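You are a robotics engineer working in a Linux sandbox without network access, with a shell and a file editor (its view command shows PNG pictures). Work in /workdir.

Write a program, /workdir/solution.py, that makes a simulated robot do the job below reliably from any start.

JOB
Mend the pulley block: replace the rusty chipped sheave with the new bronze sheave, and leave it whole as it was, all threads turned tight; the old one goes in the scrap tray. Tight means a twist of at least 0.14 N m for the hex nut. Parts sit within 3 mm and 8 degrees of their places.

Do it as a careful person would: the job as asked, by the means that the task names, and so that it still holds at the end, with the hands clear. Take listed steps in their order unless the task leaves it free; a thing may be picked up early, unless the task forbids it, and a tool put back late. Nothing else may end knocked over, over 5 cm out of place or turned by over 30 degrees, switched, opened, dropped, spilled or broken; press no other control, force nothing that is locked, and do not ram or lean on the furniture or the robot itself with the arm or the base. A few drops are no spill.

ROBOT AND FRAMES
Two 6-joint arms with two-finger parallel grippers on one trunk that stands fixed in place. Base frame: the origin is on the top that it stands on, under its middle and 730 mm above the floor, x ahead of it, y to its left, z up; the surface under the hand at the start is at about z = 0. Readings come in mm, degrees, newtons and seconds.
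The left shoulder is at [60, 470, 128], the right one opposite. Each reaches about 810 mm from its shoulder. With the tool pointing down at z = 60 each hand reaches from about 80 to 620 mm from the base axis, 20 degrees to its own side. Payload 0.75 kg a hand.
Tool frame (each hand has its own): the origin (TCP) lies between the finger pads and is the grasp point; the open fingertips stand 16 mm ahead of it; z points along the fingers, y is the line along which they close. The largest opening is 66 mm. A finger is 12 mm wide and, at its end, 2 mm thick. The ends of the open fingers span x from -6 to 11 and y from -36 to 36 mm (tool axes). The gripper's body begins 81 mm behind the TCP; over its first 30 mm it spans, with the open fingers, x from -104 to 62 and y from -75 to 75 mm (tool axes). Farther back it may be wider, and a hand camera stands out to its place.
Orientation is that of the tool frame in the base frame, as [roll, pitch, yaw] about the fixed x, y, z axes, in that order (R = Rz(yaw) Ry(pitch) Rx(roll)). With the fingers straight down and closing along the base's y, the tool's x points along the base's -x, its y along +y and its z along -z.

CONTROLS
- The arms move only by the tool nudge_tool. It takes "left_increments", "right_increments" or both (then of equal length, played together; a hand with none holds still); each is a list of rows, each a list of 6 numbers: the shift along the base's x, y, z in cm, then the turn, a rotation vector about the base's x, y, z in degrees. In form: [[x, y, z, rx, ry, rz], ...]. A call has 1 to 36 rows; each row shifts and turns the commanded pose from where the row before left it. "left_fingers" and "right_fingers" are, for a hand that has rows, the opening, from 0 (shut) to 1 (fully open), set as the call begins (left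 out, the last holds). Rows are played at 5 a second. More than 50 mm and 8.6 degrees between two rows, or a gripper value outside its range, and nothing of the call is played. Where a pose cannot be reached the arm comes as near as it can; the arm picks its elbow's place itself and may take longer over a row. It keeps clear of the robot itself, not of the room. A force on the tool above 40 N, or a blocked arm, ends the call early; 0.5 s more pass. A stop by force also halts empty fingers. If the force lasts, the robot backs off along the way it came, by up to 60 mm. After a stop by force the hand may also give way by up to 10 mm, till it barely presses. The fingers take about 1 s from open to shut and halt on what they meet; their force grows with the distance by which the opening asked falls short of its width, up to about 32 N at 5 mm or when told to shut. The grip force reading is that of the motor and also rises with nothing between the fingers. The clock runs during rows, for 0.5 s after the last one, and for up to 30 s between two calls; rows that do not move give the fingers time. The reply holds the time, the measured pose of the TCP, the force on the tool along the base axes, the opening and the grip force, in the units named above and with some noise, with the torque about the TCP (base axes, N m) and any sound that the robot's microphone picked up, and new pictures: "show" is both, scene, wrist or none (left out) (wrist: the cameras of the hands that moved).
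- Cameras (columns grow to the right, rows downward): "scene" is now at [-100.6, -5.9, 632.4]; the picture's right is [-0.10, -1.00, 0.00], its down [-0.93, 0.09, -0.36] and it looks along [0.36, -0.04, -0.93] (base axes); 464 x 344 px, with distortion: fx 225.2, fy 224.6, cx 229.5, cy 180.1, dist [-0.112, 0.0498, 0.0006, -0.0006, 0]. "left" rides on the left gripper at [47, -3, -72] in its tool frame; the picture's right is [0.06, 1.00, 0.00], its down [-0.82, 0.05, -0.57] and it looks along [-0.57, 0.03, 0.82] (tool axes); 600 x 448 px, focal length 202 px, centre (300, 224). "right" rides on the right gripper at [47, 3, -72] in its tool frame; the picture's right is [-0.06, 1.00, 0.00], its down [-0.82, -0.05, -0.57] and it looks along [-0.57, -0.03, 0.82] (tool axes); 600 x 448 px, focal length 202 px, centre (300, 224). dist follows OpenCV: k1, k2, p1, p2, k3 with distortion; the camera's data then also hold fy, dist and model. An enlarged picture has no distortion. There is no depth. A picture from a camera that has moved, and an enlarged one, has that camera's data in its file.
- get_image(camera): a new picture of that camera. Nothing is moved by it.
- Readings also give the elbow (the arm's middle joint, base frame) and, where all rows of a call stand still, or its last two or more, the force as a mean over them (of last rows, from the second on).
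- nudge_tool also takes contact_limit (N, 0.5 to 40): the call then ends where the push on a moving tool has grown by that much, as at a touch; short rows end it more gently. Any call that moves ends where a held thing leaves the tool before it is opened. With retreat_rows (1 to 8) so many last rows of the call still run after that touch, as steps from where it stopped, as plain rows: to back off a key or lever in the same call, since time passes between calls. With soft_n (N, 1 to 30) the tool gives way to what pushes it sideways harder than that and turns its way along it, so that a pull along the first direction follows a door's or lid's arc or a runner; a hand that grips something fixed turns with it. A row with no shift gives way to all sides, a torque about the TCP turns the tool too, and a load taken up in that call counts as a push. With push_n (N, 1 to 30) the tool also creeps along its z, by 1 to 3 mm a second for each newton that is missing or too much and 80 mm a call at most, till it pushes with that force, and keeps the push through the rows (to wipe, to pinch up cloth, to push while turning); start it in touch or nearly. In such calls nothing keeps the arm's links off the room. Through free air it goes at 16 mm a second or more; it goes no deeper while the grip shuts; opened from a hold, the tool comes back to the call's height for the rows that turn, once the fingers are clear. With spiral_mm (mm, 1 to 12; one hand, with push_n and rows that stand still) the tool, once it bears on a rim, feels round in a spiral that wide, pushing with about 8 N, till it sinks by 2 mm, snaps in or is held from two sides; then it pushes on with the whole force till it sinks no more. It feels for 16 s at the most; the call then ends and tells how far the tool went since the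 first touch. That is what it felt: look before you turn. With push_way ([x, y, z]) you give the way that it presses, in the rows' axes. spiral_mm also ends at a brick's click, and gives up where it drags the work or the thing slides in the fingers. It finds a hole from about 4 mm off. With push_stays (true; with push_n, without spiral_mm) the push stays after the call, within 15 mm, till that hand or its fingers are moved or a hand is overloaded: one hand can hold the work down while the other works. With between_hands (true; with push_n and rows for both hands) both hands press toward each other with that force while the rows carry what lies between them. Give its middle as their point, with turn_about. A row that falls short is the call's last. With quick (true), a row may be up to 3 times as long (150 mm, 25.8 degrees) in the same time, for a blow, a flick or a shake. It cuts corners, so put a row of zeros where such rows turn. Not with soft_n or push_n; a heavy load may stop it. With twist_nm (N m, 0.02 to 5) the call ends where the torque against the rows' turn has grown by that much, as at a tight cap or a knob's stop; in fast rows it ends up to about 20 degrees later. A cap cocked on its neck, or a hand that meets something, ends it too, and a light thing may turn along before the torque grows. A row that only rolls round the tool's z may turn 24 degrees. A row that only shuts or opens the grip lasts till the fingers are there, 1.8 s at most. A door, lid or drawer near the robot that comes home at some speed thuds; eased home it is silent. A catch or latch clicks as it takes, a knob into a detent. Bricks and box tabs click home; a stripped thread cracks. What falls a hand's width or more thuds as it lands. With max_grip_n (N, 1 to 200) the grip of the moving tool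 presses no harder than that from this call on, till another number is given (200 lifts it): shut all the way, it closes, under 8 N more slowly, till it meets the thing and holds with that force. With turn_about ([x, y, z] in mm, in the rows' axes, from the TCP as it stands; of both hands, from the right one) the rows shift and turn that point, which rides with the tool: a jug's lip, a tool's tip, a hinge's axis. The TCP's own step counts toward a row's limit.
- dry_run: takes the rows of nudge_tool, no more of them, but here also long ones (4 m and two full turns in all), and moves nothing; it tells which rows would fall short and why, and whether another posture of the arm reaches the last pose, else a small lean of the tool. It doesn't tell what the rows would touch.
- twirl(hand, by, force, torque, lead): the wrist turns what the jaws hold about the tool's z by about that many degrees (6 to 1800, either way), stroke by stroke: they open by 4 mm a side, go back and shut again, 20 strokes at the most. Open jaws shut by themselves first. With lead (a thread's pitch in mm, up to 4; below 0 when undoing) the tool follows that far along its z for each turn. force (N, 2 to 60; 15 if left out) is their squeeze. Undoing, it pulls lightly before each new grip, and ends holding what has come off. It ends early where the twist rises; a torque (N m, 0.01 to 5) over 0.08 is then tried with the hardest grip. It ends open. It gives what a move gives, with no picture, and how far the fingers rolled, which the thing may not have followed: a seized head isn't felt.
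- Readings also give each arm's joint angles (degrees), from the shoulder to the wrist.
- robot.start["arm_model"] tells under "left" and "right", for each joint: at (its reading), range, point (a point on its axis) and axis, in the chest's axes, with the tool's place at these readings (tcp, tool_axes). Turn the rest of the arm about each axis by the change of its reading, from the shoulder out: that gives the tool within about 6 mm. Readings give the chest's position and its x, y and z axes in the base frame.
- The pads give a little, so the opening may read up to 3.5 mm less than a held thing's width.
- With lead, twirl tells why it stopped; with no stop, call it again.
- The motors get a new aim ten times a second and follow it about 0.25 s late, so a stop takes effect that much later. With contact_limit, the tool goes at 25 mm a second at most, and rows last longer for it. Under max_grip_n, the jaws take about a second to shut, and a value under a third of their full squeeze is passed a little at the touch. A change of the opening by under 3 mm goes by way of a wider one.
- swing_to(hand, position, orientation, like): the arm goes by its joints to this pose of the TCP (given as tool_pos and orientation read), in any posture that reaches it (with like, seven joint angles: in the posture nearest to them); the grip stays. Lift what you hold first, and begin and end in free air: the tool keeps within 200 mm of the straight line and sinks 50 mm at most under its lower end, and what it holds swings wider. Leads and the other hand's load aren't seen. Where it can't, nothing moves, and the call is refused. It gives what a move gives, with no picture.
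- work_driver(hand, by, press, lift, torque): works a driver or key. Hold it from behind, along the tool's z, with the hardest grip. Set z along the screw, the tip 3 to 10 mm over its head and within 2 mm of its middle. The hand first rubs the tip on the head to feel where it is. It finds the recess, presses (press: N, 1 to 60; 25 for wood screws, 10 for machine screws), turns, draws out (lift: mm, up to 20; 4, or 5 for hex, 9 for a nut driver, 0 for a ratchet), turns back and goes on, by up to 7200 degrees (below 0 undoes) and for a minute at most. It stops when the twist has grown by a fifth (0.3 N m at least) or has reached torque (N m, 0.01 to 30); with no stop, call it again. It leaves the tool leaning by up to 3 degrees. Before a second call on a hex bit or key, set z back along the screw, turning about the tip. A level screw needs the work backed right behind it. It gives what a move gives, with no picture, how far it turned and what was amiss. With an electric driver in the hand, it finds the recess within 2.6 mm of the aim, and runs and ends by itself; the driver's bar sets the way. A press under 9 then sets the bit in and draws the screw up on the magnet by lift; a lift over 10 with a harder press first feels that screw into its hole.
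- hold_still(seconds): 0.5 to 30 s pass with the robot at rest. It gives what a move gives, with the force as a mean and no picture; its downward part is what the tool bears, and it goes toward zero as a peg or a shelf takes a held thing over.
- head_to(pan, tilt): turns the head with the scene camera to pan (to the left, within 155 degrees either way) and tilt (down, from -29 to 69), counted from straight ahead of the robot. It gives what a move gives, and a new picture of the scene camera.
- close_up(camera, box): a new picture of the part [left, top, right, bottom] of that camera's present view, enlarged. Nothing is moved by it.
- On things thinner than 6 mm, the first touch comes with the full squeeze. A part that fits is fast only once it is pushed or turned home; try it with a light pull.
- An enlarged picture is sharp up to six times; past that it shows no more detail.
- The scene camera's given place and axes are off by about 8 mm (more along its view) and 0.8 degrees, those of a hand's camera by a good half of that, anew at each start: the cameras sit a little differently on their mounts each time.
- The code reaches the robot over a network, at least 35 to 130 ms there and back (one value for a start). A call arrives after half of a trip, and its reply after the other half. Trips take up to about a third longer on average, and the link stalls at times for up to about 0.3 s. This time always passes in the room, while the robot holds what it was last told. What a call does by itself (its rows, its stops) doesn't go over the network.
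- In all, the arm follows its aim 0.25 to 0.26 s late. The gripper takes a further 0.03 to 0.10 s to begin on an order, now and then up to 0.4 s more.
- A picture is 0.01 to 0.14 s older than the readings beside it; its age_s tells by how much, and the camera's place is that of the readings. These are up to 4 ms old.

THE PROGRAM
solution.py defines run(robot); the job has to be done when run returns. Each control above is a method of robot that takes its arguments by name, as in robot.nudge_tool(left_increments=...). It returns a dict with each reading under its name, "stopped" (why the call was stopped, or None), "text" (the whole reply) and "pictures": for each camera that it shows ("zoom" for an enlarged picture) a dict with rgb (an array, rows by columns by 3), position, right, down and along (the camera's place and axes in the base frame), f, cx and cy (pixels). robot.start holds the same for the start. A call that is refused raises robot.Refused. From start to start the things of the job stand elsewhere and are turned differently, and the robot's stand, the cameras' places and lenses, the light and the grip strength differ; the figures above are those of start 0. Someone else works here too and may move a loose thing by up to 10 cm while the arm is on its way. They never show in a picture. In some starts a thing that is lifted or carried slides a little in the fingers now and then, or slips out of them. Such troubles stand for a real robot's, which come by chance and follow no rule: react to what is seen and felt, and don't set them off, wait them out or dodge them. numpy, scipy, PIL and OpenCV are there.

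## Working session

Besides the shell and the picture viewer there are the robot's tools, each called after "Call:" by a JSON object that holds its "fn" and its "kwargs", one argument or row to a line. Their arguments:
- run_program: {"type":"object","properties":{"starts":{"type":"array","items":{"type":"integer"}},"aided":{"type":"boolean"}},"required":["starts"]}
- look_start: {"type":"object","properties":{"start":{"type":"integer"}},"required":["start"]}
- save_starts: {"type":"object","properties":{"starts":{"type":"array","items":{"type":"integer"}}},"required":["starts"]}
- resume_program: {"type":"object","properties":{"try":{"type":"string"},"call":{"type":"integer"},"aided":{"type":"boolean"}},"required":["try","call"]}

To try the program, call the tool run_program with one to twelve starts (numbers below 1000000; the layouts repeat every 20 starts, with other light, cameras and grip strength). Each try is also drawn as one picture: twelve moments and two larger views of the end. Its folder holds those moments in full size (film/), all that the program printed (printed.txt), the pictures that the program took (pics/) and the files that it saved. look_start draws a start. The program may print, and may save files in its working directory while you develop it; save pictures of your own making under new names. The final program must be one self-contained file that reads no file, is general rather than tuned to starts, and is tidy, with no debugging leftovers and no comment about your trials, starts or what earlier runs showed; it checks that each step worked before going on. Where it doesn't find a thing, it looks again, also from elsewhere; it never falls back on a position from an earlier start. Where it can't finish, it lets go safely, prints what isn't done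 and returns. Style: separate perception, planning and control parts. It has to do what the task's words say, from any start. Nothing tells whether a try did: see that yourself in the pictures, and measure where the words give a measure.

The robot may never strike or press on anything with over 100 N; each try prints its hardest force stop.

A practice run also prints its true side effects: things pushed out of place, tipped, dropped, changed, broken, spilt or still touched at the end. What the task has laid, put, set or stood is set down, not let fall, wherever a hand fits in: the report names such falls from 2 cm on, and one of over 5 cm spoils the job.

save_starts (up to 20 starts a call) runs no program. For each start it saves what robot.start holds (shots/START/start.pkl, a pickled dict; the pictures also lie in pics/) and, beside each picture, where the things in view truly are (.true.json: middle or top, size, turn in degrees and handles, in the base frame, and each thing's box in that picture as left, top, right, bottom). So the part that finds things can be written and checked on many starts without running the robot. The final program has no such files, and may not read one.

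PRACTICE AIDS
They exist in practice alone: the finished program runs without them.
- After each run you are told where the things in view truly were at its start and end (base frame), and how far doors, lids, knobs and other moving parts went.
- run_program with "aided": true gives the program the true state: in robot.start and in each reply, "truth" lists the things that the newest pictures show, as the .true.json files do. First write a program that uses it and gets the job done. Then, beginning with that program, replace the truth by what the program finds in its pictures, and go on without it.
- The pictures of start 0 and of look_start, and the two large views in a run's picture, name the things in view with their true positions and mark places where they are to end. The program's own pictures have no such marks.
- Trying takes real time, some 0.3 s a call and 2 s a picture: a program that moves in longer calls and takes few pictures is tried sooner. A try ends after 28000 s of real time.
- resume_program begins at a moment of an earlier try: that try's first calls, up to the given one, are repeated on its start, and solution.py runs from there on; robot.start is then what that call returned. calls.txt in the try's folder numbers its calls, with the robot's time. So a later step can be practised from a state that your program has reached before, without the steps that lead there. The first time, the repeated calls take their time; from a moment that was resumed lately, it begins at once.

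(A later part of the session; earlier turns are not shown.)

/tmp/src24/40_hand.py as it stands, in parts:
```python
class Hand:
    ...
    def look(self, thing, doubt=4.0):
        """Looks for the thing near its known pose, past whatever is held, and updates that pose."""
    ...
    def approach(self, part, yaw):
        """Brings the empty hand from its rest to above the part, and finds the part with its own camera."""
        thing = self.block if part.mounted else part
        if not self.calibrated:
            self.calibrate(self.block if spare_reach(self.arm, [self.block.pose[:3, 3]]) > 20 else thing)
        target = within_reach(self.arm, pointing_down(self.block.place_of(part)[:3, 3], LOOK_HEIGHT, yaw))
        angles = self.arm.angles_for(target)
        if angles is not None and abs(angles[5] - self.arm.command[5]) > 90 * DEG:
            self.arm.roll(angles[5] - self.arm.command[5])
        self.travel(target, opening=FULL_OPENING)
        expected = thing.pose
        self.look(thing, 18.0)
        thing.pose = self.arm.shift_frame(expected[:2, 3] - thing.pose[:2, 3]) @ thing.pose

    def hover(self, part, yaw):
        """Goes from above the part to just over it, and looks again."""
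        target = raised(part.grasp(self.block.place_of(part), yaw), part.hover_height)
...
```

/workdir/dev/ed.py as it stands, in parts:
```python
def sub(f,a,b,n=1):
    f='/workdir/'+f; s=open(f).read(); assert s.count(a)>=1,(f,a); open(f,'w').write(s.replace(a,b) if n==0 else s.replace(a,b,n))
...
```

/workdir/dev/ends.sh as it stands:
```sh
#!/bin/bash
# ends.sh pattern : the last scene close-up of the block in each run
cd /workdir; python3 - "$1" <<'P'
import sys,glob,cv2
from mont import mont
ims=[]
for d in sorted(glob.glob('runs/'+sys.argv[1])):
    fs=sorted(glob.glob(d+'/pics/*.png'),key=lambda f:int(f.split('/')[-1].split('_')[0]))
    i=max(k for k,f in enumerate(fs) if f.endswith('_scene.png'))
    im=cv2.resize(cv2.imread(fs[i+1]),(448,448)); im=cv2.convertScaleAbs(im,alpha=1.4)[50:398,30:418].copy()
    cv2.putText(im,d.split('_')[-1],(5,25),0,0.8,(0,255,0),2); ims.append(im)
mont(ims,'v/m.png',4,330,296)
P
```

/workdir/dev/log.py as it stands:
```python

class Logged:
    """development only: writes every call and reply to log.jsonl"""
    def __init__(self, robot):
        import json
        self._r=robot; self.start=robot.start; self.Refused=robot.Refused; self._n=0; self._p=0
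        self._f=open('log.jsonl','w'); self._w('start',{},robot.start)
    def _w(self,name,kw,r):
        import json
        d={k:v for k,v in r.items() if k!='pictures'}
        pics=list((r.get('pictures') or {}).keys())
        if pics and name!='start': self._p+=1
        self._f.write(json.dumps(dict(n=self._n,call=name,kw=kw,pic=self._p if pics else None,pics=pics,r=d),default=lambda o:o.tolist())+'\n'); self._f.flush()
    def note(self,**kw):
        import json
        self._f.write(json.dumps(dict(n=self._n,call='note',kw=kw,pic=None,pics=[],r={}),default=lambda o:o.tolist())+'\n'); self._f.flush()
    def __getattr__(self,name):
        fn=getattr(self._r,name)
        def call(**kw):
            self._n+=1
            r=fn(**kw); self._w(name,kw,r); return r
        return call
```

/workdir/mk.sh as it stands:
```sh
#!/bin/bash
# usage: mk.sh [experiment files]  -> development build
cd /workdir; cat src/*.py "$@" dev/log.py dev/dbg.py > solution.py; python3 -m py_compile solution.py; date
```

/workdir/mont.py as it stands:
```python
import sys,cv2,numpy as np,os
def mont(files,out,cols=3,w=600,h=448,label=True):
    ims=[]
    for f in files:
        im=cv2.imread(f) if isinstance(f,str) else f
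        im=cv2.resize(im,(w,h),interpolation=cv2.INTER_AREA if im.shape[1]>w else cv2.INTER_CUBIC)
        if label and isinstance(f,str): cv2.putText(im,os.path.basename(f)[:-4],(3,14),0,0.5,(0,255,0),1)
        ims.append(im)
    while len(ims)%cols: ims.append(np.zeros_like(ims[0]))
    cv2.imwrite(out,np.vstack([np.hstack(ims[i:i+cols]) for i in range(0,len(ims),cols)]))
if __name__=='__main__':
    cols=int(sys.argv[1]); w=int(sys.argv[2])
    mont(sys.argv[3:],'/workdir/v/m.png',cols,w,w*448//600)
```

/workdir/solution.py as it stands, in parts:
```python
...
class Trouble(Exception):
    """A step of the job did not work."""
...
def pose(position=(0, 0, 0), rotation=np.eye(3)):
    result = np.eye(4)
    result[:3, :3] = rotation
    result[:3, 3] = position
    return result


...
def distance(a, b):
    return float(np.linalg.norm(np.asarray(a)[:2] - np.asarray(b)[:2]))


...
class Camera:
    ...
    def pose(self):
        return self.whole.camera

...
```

```bash
cd /workdir; PYTHONPATH=$PYTHONPATH:dev python3 - <<'EOF'
from ed import *
sub('src/40_hand.py','''        self.look(thing, 18.0)
''','''        self.look(thing, 18.0)
        if distance(expected[:3, 3], thing.pose[:3, 3]) > 25:  # more than the cameras can disagree by
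            self.calibrated = False
            raise Trouble(f"the {thing.name} has moved")
''')
EOF
cat src/*.py > solution.py; python3 dev/lint.py | tail -4; cp solution.py /tmp/final_d.py; rm -rf /tmp/src25; cp -r src /tmp/src25; python3 dev/stat.py '037*' | cut -c1-220; dev/ends.sh '037*'
```

```text
unknown attrs ['Refused', 'jac']
never used []
long lines 0
constructed ['take off the first nut', 'take off the second nut', 'take off the upper cheek', 'put the rusty sheave in the scrap tray', 'put on the bronze sheave', 'put on the upper cheek', 'screw the first nut tight', 'screw the second nut tight', 'look over the finished work']
('<lambda>', '?') 12 [ 0  0  0  0  0  0  0  0  1 11]
('<lambda>', 'hand') 25 [ 0  0  0  0  0  0  0  0  0 25]
('block_with_sheave_outline', 'hand') 55 [ 2  0  0  0  0  0  0  0  0 53]
('block_with_sheave_outline', 'scene') 27 [ 0  0  0  0  0  0  0  0  0 27]
('cheek_outline', 'hand') 83 [ 3  0  0  0  0  0  0  0 20 60]
('cheek_outline', 'hand grip') 15 [0 0 0 0 0 0 0 0 6 9]
('cheek_outline', 'scene') 35 [13  2  1  0  0  0  7  0  2 10]
('closed_block_outline', 'hand') 599 [  0   0   0   0   0   2  12  30 170 385]
('closed_block_outline', 'scene') 74 [ 0  0  0  0  0  0  0  0 25 49]
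('loose_nut_outline', 'hand') 171 [  2   0   0   0   0   0   0   0   5 164]
('loose_nut_outline', 'scene') 26 [ 1  0  0  0  0  0  0  0  0 25]
('nut_outline', 'hand') 338 [  0   0   0   0   0   0   0   0  22 316]
('open_block_outline', 'hand') 56 [ 0  0  0  0  0  0  0  0  0 56]
('open_block_outline', 'scene') 31 [ 0  0  0  0  0  0  0  0  3 28]
('sheave_outline', 'hand') 136 [  2   0   0   0   0   0   0   1   8 125]
('sheave_outline', 'hand grip') 6 [0 0 0 0 0 0 0 0 0 6]
('sheave_outline', 'scene') 44 [ 1  0  0  0  0  0  0  0  0 43]
('stud_outline', 'hand') 71 [ 0  0  0  0  0  0  0  0  7 64]
('tray_outline', 'hand') 12 [ 0  0  0  0  0  0  0  0  0 12]
('tray_outline', 'scene') 41 [ 5  0  0  0  0  0  0  2  4 30]
bins <.4 .4 .5 .55 .6 .65 .7 .75 .8 .9
```

View /workdir/v/m.png

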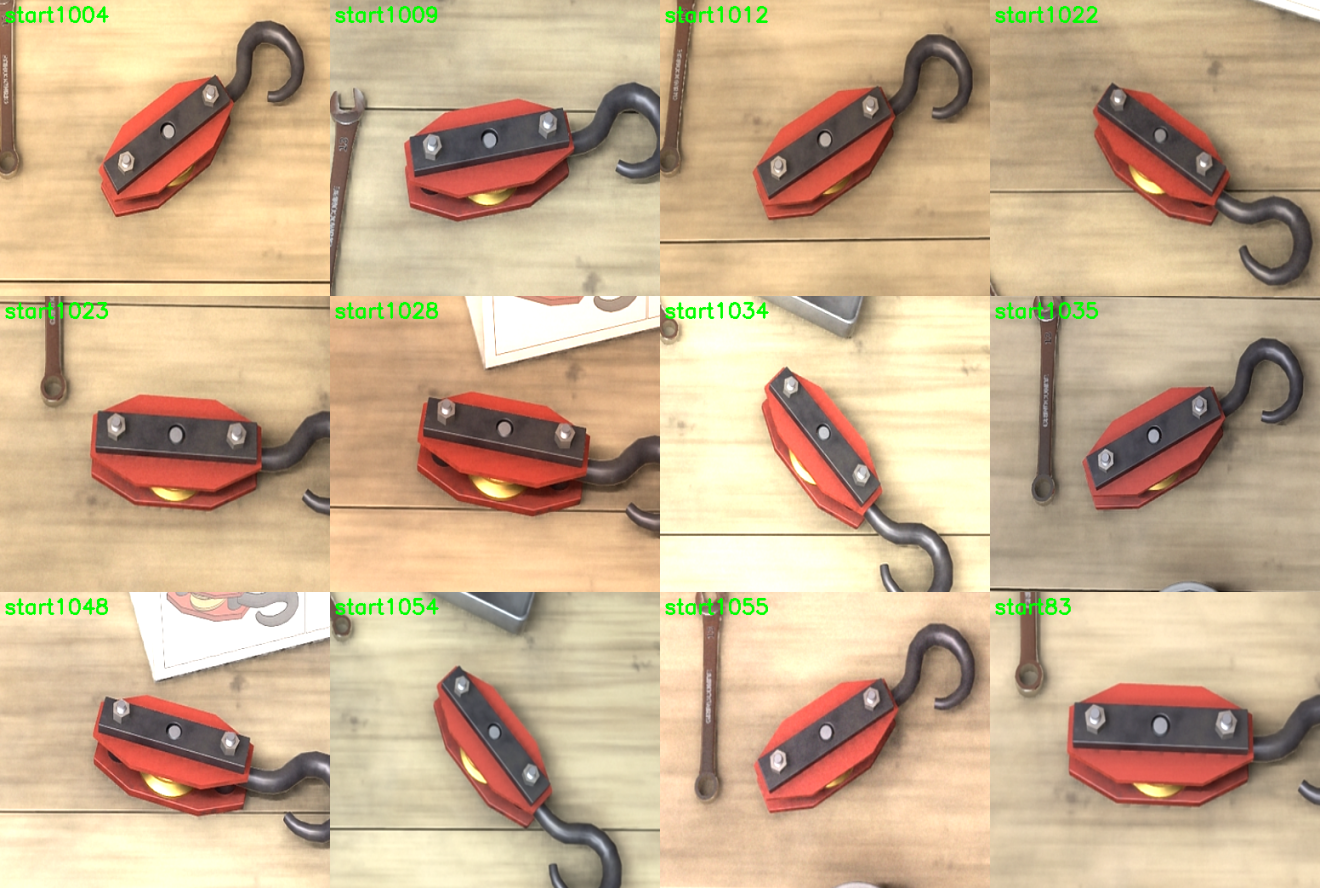

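```bash
cd /workdir; ./mk.sh
```

```text
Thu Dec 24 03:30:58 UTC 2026
```

Call:
{"fn": "run_program", "kwargs": {
  "starts": [20190,31411,52773,64516,77137,90358,123459,250000,333341,480205,612346,875007]
}}

```text
start 20190: the program ran to its end; ended at 729 s after 495 calls; force stops 0; side effects: none; picture: runs/038_start20190/film.png
truly, at the start (base frame, mm): hook block middle [207.0, 92.0, 26.0], turned -92.0 degrees; new bronze sheave middle [316.0, 59.0, 10.0], turned -137.0 degrees; upper cheek middle [207.0, 138.0, 35.0], turned -92.0 degrees; rusty chipped sheave middle [207.0, 138.0, 17.0], turned -92.0 degrees; scrap top [156.0, -143.0, 4.0], turned -78.0 degrees; spanner middle [356.0, 254.0, 4.0], turned -23.0 degrees; scrap tray middle [156.0, -143.0, 13.0], turned -78.0 degrees; pulley block leaflet middle [616.0, 107.0, 133.0], turned -94.0 degrees; hank of rope middle [670.0, 530.0, 44.0], turned -78.0 degrees
truly, at the end (base frame, mm): hook block middle [205.0, 93.0, 26.0], turned -97.0 degrees; new bronze sheave middle [209.0, 139.0, 17.0], turned -176.0 degrees; upper cheek middle [209.0, 138.0, 34.0], turned -97.0 degrees; rusty chipped sheave middle [157.0, -146.0, 14.0], turned -65.0 degrees; scrap top [156.0, -143.0, 4.0], turned -78.0 degrees; spanner middle [356.0, 254.0, 4.0], turned -23.0 degrees; scrap tray middle [156.0, -143.0, 13.0], turned -78.0 degrees; hank of rope middle [670.0, 530.0, 44.0], turned -78.0 degrees; pulley block leaflet middle [616.0, 107.0, 133.0], turned -94.0 degrees
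The pulley block is mended.

start 31411: the program ran to its end; ended at 710 s after 460 calls; force stops 0; side effects: none; picture: runs/038_start31411/film.png
truly, at the start (base frame, mm): hook block middle [311.0, -17.0, 26.0], turned -40.0 degrees; new bronze sheave middle [109.0, 208.0, 10.0], turned 139.0 degrees; upper cheek middle [274.0, 12.0, 35.0], turned -40.0 degrees; hex nut middle [239.0, 41.0, 44.0], turned -40.0 degrees; hex nut middle [309.0, -18.0, 44.0], turned -40.0 degrees; rusty chipped sheave middle [274.0, 12.0, 17.0], turned -40.0 degrees; scrap top [240.0, -238.0, 4.0], turned -117.0 degrees; spanner middle [330.0, 195.0, 4.0], turned 29.0 degrees; scrap tray middle [240.0, -238.0, 13.0], turned -117.0 degrees; pulley block leaflet middle [645.0, -64.0, 133.0], turned -98.0 degrees
truly, at the end (base frame, mm): hook block middle [309.0, -15.0, 26.0], turned -45.0 degrees; upper cheek middle [274.0, 17.0, 34.0], turned -45.0 degrees; hex nut middle [242.0, 49.0, 44.0], turned -123.0 degrees; hex nut middle [307.0, -16.0, 44.0], turned 118.0 degrees; rusty chipped sheave middle [240.0, -238.0, 14.0], turned -72.0 degrees; scrap top [240.0, -238.0, 4.0], turned -117.0 degrees; scrap tray middle [240.0, -238.0, 13.0], turned -117.0 degrees; spanner middle [330.0, 195.0, 4.0], turned 29.0 degrees; hank of rope middle [670.0, 430.0, 44.0], turned -78.0 degrees
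The pulley block is mended.

start 52773: the program ran to its end; ended at 739 s after 498 calls; force stops 0; side effects: none; picture: runs/038_start52773/film.png
truly, at the start (base frame, mm): hook block middle [308.0, -82.0, 26.0], turned -42.0 degrees; new bronze sheave middle [55.0, 229.0, 10.0], turned 142.0 degrees; upper cheek middle [272.0, -52.0, 35.0], turned -42.0 degrees; hex nut middle [306.0, -83.0, 44.0], turned -42.0 degrees; rusty chipped sheave middle [272.0, -52.0, 17.0], turned -42.0 degrees; scrap top [318.0, -283.0, 4.0], turned -92.0 degrees; spanner middle [359.0, 101.0, 4.0], turned -9.0 degrees; scrap tray middle [318.0, -283.0, 13.0], turned -92.0 degrees; pulley block leaflet middle [617.0, -110.0, 133.0], turned -99.0 degrees
truly, at the end (base frame, mm): hook block middle [300.0, -86.0, 26.0], turned -44.0 degrees; new bronze sheave middle [265.0, -55.0, 17.0], turned -147.0 degrees; upper cheek middle [266.0, -55.0, 34.0], turned -44.0 degrees; hex nut middle [232.0, -23.0, 44.0], turned -127.0 degrees; hex nut middle [298.0, -87.0, 44.0], turned 116.0 degrees; rusty chipped sheave middle [316.0, -281.0, 14.0], turned -48.0 degrees; scrap top [318.0, -283.0, 4.0], turned -92.0 degrees; scrap tray middle [318.0, -283.0, 13.0], turned -92.0 degrees; spanner middle [359.0, 101.0, 4.0], turned -9.0 degrees; hank of rope middle [670.0, 380.0, 44.0], turned -78.0 degrees; pulley block leaflet middle [617.0, -110.0, 133.0], turned -99.0 degrees
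The pulley block is mended.

start 64516: the program ran to its end; ended at 723 s after 479 calls; force stops 0; side effects: none; picture: runs/038_start64516/film.png
truly, at the start (base frame, mm): hook block middle [252.0, 43.0, 26.0], turned -124.0 degrees; new bronze sheave middle [287.0, 393.0, 10.0], turned -153.0 degrees; upper cheek middle [276.0, 82.0, 35.0], turned -124.0 degrees; hex nut middle [302.0, 121.0, 44.0], turned -124.0 degrees; hex nut middle [250.0, 44.0, 44.0], turned -124.0 degrees; rusty chipped sheave middle [276.0, 82.0, 17.0], turned -124.0 degrees; scrap top [275.0, -199.0, 4.0], turned -60.0 degrees; pulley block leaflet middle [570.0, -79.0, 133.0], turned -86.0 degrees; scrap tray middle [275.0, -199.0, 13.0], turned -60.0 degrees; spanner middle [278.0, 224.0, 4.0], turned -15.0 degrees; hank of rope middle [620.0, 480.0, 44.0], turned -78.0 degrees
truly, at the end (base frame, mm): hook block middle [249.0, 46.0, 26.0], turned -128.0 degrees; new bronze sheave middle [277.0, 84.0, 17.0], turned 109.0 degrees; upper cheek middle [276.0, 84.0, 34.0], turned -128.0 degrees; hex nut middle [304.0, 121.0, 44.0], turned 180.0 degrees; hex nut middle [248.0, 48.0, 44.0], turned 91.0 degrees; rusty chipped sheave middle [278.0, -201.0, 14.0], turned -139.0 degrees; scrap top [275.0, -199.0, 4.0], turned -60.0 degrees; spanner middle [278.0, 224.0, 4.0], turned -15.0 degrees; scrap tray middle [275.0, -199.0, 13.0], turned -60.0 degrees; hank of rope middle [620.0, 480.0, 44.0], turned -78.0 degrees; pulley block leaflet middle [570.0, -79.0, 133.0], turned -86.0 degrees
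The pulley block is mended.

start 77137: the program ran to its end; ended at 719 s after 476 calls; force stops 0; side effects: none; picture: runs/038_start77137/film.png
truly, at the start (base frame, mm): hook block middle [147.0, -119.0, 26.0], turned -98.0 degrees; new bronze sheave middle [218.0, 246.0, 10.0], turned 88.0 degrees; upper cheek middle [152.0, -73.0, 35.0], turned -98.0 degrees; scrap top [304.0, -258.0, 4.0], turned -94.0 degrees; scrap tray middle [304.0, -258.0, 13.0], turned -94.0 degrees; hank of rope middle [720.0, 430.0, 44.0], turned -78.0 degrees; pulley block leaflet middle [686.0, -100.0, 133.0], turned -90.0 degrees
truly, at the end (base frame, mm): hook block middle [149.0, -118.0, 26.0], turned -102.0 degrees; new bronze sheave middle [156.0, -72.0, 17.0], turned 44.0 degrees; upper cheek middle [157.0, -72.0, 35.0], turned -102.0 degrees; hex nut middle [166.0, -27.0, 44.0], turned -118.0 degrees; hex nut middle [147.0, -117.0, 44.0], turned -177.0 degrees; rusty chipped sheave middle [305.0, -259.0, 14.0], turned -138.0 degrees; scrap top [304.0, -258.0, 4.0], turned -94.0 degrees; scrap tray middle [304.0, -258.0, 13.0], turned -94.0 degrees; spanner middle [415.0, 25.0, 4.0], turned -16.0 degrees
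The pulley block is mended.

start 90358: the program ran to its end; ended at 761 s after 496 calls; force stops 0; side effects: none; picture: runs/038_start90358/film.png
truly, at the start (base frame, mm): hook block middle [372.0, -15.0, 26.0], turned -81.0 degrees; new bronze sheave middle [91.0, 70.0, 10.0], turned -7.0 degrees; upper cheek middle [363.0, 31.0, 35.0], turned -81.0 degrees; hex nut middle [356.0, 77.0, 44.0], turned -81.0 degrees; hex nut middle [370.0, -14.0, 44.0], turned -81.0 degrees; rusty chipped sheave middle [363.0, 31.0, 17.0], turned -81.0 degrees; scrap top [185.0, -58.0, 4.0], turned -70.0 degrees; spanner middle [238.0, 229.0, 4.0], turned -13.0 degrees; scrap tray middle [185.0, -58.0, 13.0], turned -70.0 degrees; pulley block leaflet middle [613.0, 56.0, 133.0], turned -109.0 degrees
truly, at the end (base frame, mm): hook block middle [369.0, -17.0, 26.0], turned -85.0 degrees; new bronze sheave middle [363.0, 30.0, 17.0], turned -4.0 degrees; upper cheek middle [364.0, 29.0, 35.0], turned -85.0 degrees; hex nut middle [360.0, 75.0, 44.0], turned 168.0 degrees; hex nut middle [367.0, -16.0, 44.0], turned -99.0 degrees; rusty chipped sheave middle [189.0, -62.0, 14.0], turned -115.0 degrees; scrap top [185.0, -58.0, 4.0], turned -70.0 degrees; spanner middle [238.0, 229.0, 4.0], turned -13.0 degrees; scrap tray middle [185.0, -58.0, 13.0], turned -70.0 degrees
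The pulley block is mended.

start 123459: the program ran to its end; ended at 679 s after 459 calls; force stops 0; side effects: none; picture: runs/038_start123459/film.png
truly, at the start (base frame, mm): hook block middle [308.0, -54.0, 26.0], turned -51.0 degrees; new bronze sheave middle [95.0, 61.0, 10.0], turned -60.0 degrees; upper cheek middle [277.0, -18.0, 35.0], turned -51.0 degrees; hex nut middle [248.0, 18.0, 44.0], turned -51.0 degrees; hex nut middle [306.0, -54.0, 44.0], turned -51.0 degrees; rusty chipped sheave middle [277.0, -18.0, 17.0], turned -51.0 degrees; scrap top [281.0, -298.0, 4.0], turned -106.0 degrees; spanner middle [301.0, 91.0, 4.0], turned -1.0 degrees; pulley block leaflet middle [579.0, -14.0, 133.0], turned -79.0 degrees; scrap tray middle [281.0, -298.0, 13.0], turned -106.0 degrees
truly, at the end (base frame, mm): hook block middle [307.0, -50.0, 26.0], turned -53.0 degrees; upper cheek middle [277.0, -14.0, 34.0], turned -53.0 degrees; hex nut middle [250.0, 22.0, 44.0], turned -135.0 degrees; hex nut middle [305.0, -51.0, 44.0], turned 108.0 degrees; rusty chipped sheave middle [277.0, -300.0, 14.0], turned -62.0 degrees; scrap top [281.0, -298.0, 4.0], turned -106.0 degrees; scrap tray middle [281.0, -298.0, 13.0], turned -106.0 degrees; spanner middle [301.0, 91.0, 4.0], turned -1.0 degrees; hank of rope middle [670.0, 380.0, 44.0], turned -78.0 degrees
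While trying to screw the second nut tight: the second nut is not where it was.
The pulley block is mended.

start 250000: the program ran to its end; ended at 786 s after 538 calls; force stops 0; side effects: none; picture: runs/038_start250000/film.png
truly, at the start (base frame, mm): hook block middle [125.0, 39.0, 26.0], turned -77.0 degrees; new bronze sheave middle [305.0, -16.0, 10.0], turned -66.0 degrees; upper cheek middle [112.0, 84.0, 35.0], turned -77.0 degrees; scrap top [190.0, -181.0, 4.0], turned -59.0 degrees; spanner middle [336.0, 217.0, 4.0], turned -6.0 degrees; scrap tray middle [190.0, -181.0, 13.0], turned -59.0 degrees; pulley block leaflet middle [552.0, 92.0, 133.0], turned -89.0 degrees; hank of rope middle [620.0, 480.0, 44.0], turned -78.0 degrees
truly, at the end (base frame, mm): hook block middle [124.0, 39.0, 26.0], turned -80.0 degrees; new bronze sheave middle [114.0, 84.0, 17.0], turned -91.0 degrees; upper cheek middle [113.0, 84.0, 34.0], turned -80.0 degrees; rusty chipped sheave middle [193.0, -181.0, 14.0], turned -104.0 degrees; scrap top [190.0, -181.0, 4.0], turned -59.0 degrees; spanner middle [336.0, 217.0, 4.0], turned -6.0 degrees; scrap tray middle [190.0, -181.0, 13.0], turned -59.0 degrees; hank of rope middle [620.0, 480.0, 44.0], turned -78.0 degrees; pulley block leaflet middle [552.0, 92.0, 133.0], turned -89.0 degrees
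The pulley block is mended.

start 333341: the program ran to its end; ended at 858 s after 554 calls; force stops 0; side effects: none; picture: runs/038_start333341/film.png
truly, at the start (base frame, mm): hook block middle [324.0, -54.0, 26.0], turned -117.0 degrees; new bronze sheave middle [199.0, 251.0, 10.0], turned 140.0 degrees; upper cheek middle [344.0, -12.0, 35.0], turned -117.0 degrees; hex nut middle [365.0, 29.0, 44.0], turned -117.0 degrees; hex nut middle [323.0, -53.0, 44.0], turned -117.0 degrees; rusty chipped sheave middle [344.0, -12.0, 17.0], turned -117.0 degrees; scrap top [115.0, -251.0, 4.0], turned -52.0 degrees; spanner middle [301.0, 147.0, 4.0], turned 0.0 degrees; pulley block leaflet middle [610.0, -56.0, 133.0], turned -98.0 degrees; scrap tray middle [115.0, -251.0, 13.0], turned -52.0 degrees
truly, at the end (base frame, mm): hook block middle [322.0, -56.0, 26.0], turned -117.0 degrees; new bronze sheave middle [342.0, -13.0, 17.0], turned 74.0 degrees; upper cheek middle [342.0, -13.0, 34.0], turned -116.0 degrees; hex nut middle [362.0, 27.0, 44.0], turned -164.0 degrees; hex nut middle [321.0, -55.0, 44.0], turned 163.0 degrees; rusty chipped sheave middle [113.0, -248.0, 14.0], turned -97.0 degrees; scrap top [115.0, -251.0, 4.0], turned -52.0 degrees; scrap tray middle [115.0, -251.0, 13.0], turned -52.0 degrees; spanner middle [301.0, 147.0, 4.0], turned 0.0 degrees; hank of rope middle [670.0, 380.0, 44.0], turned -78.0 degrees
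While trying to put on the upper cheek: the part has slipped out of the right hand.
The pulley block is mended.

start 480205: the program ran to its end; ended at 859 s after 545 calls; force stops 0; side effects: none; picture: runs/038_start480205/film.png
truly, at the start (base frame, mm): hook block middle [173.0, 77.0, 26.0], turned -87.0 degrees; new bronze sheave middle [320.0, 94.0, 10.0], turned 106.0 degrees; upper cheek middle [169.0, 123.0, 35.0], turned -87.0 degrees; rusty chipped sheave middle [169.0, 123.0, 17.0], turned -87.0 degrees; scrap top [339.0, -123.0, 4.0], turned -124.0 degrees; scrap tray middle [339.0, -123.0, 13.0], turned -124.0 degrees; spanner middle [315.0, 274.0, 4.0], turned -4.0 degrees; pulley block leaflet middle [671.0, 131.0, 133.0], turned -98.0 degrees
truly, at the end (base frame, mm): hook block middle [172.0, 74.0, 26.0], turned -94.0 degrees; new bronze sheave middle [173.0, 120.0, 17.0], turned 75.0 degrees; upper cheek middle [173.0, 121.0, 34.0], turned -94.0 degrees; rusty chipped sheave middle [341.0, -125.0, 14.0], turned -79.0 degrees; scrap top [339.0, -123.0, 4.0], turned -124.0 degrees; spanner middle [315.0, 274.0, 4.0], turned -4.0 degrees; scrap tray middle [339.0, -123.0, 13.0], turned -124.0 degrees
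nze sheave: the part has slipped out of the left hand.
While trying to put on the upper cheek: the upper cheek is not where it was.
The pulley block is mended.

start 612346: the program ran to its end; ended at 750 s after 488 calls; force stops 0; side effects: none; picture: runs/038_start612346/film.png
truly, at the start (base frame, mm): hook block middle [253.0, 7.0, 26.0], turned -148.0 degrees; new bronze sheave middle [186.0, 282.0, 10.0], turned -28.0 degrees; upper cheek middle [292.0, 33.0, 35.0], turned -148.0 degrees; hex nut middle [331.0, 58.0, 44.0], turned -148.0 degrees; hex nut middle [253.0, 9.0, 44.0], turned -148.0 degrees; rusty chipped sheave middle [292.0, 33.0, 17.0], turned -148.0 degrees; scrap top [289.0, -268.0, 4.0], turned -105.0 degrees; spanner middle [257.0, 145.0, 4.0], turned 10.0 degrees; scrap tray middle [289.0, -268.0, 13.0], turned -105.0 degrees; pulley block leaflet middle [608.0, -13.0, 133.0], turned -99.0 degrees
truly, at the end (base frame, mm): hook block middle [254.0, 7.0, 26.0], turned -149.0 degrees; new bronze sheave middle [293.0, 32.0, 17.0], turned 42.0 degrees; upper cheek middle [292.0, 33.0, 34.0], turned -149.0 degrees; hex nut middle [332.0, 56.0, 44.0], turned 123.0 degrees; rusty chipped sheave middle [286.0, -273.0, 14.0], turned -150.0 degrees; scrap top [289.0, -268.0, 4.0], turned -105.0 degrees; scrap tray middle [289.0, -268.0, 13.0], turned -105.0 degrees; spanner middle [257.0, 145.0, 4.0], turned 10.0 degrees
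The pulley block is mended.

start 875007: the program ran to its end; ended at 903 s after 580 calls; force stops 0; side effects: none; picture: runs/038_start875007/film.png
truly, at the start (base frame, mm): hook block middle [383.0, 5.0, 26.0], turned -57.0 degrees; new bronze sheave middle [244.0, 367.0, 10.0], turned 128.0 degrees; upper cheek middle [356.0, 43.0, 35.0], turned -57.0 degrees; hex nut middle [331.0, 82.0, 44.0], turned -57.0 degrees; hex nut middle [381.0, 4.0, 44.0], turned -57.0 degrees; rusty chipped sheave middle [356.0, 43.0, 17.0], turned -57.0 degrees; scrap top [239.0, -224.0, 4.0], turned -98.0 degrees; spanner middle [303.0, 234.0, 4.0], turned 38.0 degrees; scrap tray middle [239.0, -224.0, 13.0], turned -98.0 degrees; pulley block leaflet middle [650.0, 102.0, 133.0], turned -86.0 degrees
truly, at the end (base frame, mm): hook block middle [380.0, 5.0, 26.0], turned -60.0 degrees; new bronze sheave middle [356.0, 44.0, 17.0], turned 97.0 degrees; upper cheek middle [356.0, 45.0, 34.0], turned -60.0 degrees; hex nut middle [333.0, 84.0, 44.0], turned -113.0 degrees; hex nut middle [378.0, 4.0, 44.0], turned -137.0 degrees; rusty chipped sheave middle [239.0, -228.0, 14.0], turned -84.0 degrees; scrap top [239.0, -224.0, 4.0], turned -98.0 degrees; spanner middle [303.0, 234.0, 4.0], turned 38.0 degrees; scrap tray middle [239.0, -224.0, 13.0], turned -98.0 degrees
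While trying to screw the first nut tight: the fingers did not shut on the first nut.
The pulley block is mended.
```

```bash
cd /workdir && cat src/*.py > solution.py && cmp solution.py /tmp/final_d.py && wc -l solution.py && python3 dev/lint.py; dev/ends.sh '038*'; ls runs | tail -30
```

```text
2098 solution.py
unused local attitudes yaws
unused local attitudes pitches
unused local roll_range angles
unknown attrs ['Refused', 'jac']
never used []
long lines 0
constructed ['take off the first nut', 'take off the second nut', 'take off the upper cheek', 'put the rusty sheave in the scrap tray', 'put on the bronze sheave', 'put on the upper cheek', 'screw the first nut tight', 'screw the second nut tight', 'look over the finished work']
032_start83
032_start84
032_start85
032_start86
032_start87
032_start88
037_start1004
037_start1009
037_start1012
037_start1022
037_start1023
037_start1028
037_start1034
037_start1035
037_start1048
037_start1054
037_start1055
037_start83
038_start123459
038_start20190
038_start250000
038_start31411
038_start333341
038_start480205
038_start52773
038_start612346
038_start64516
038_start77137
038_start875007
038_start90358
```

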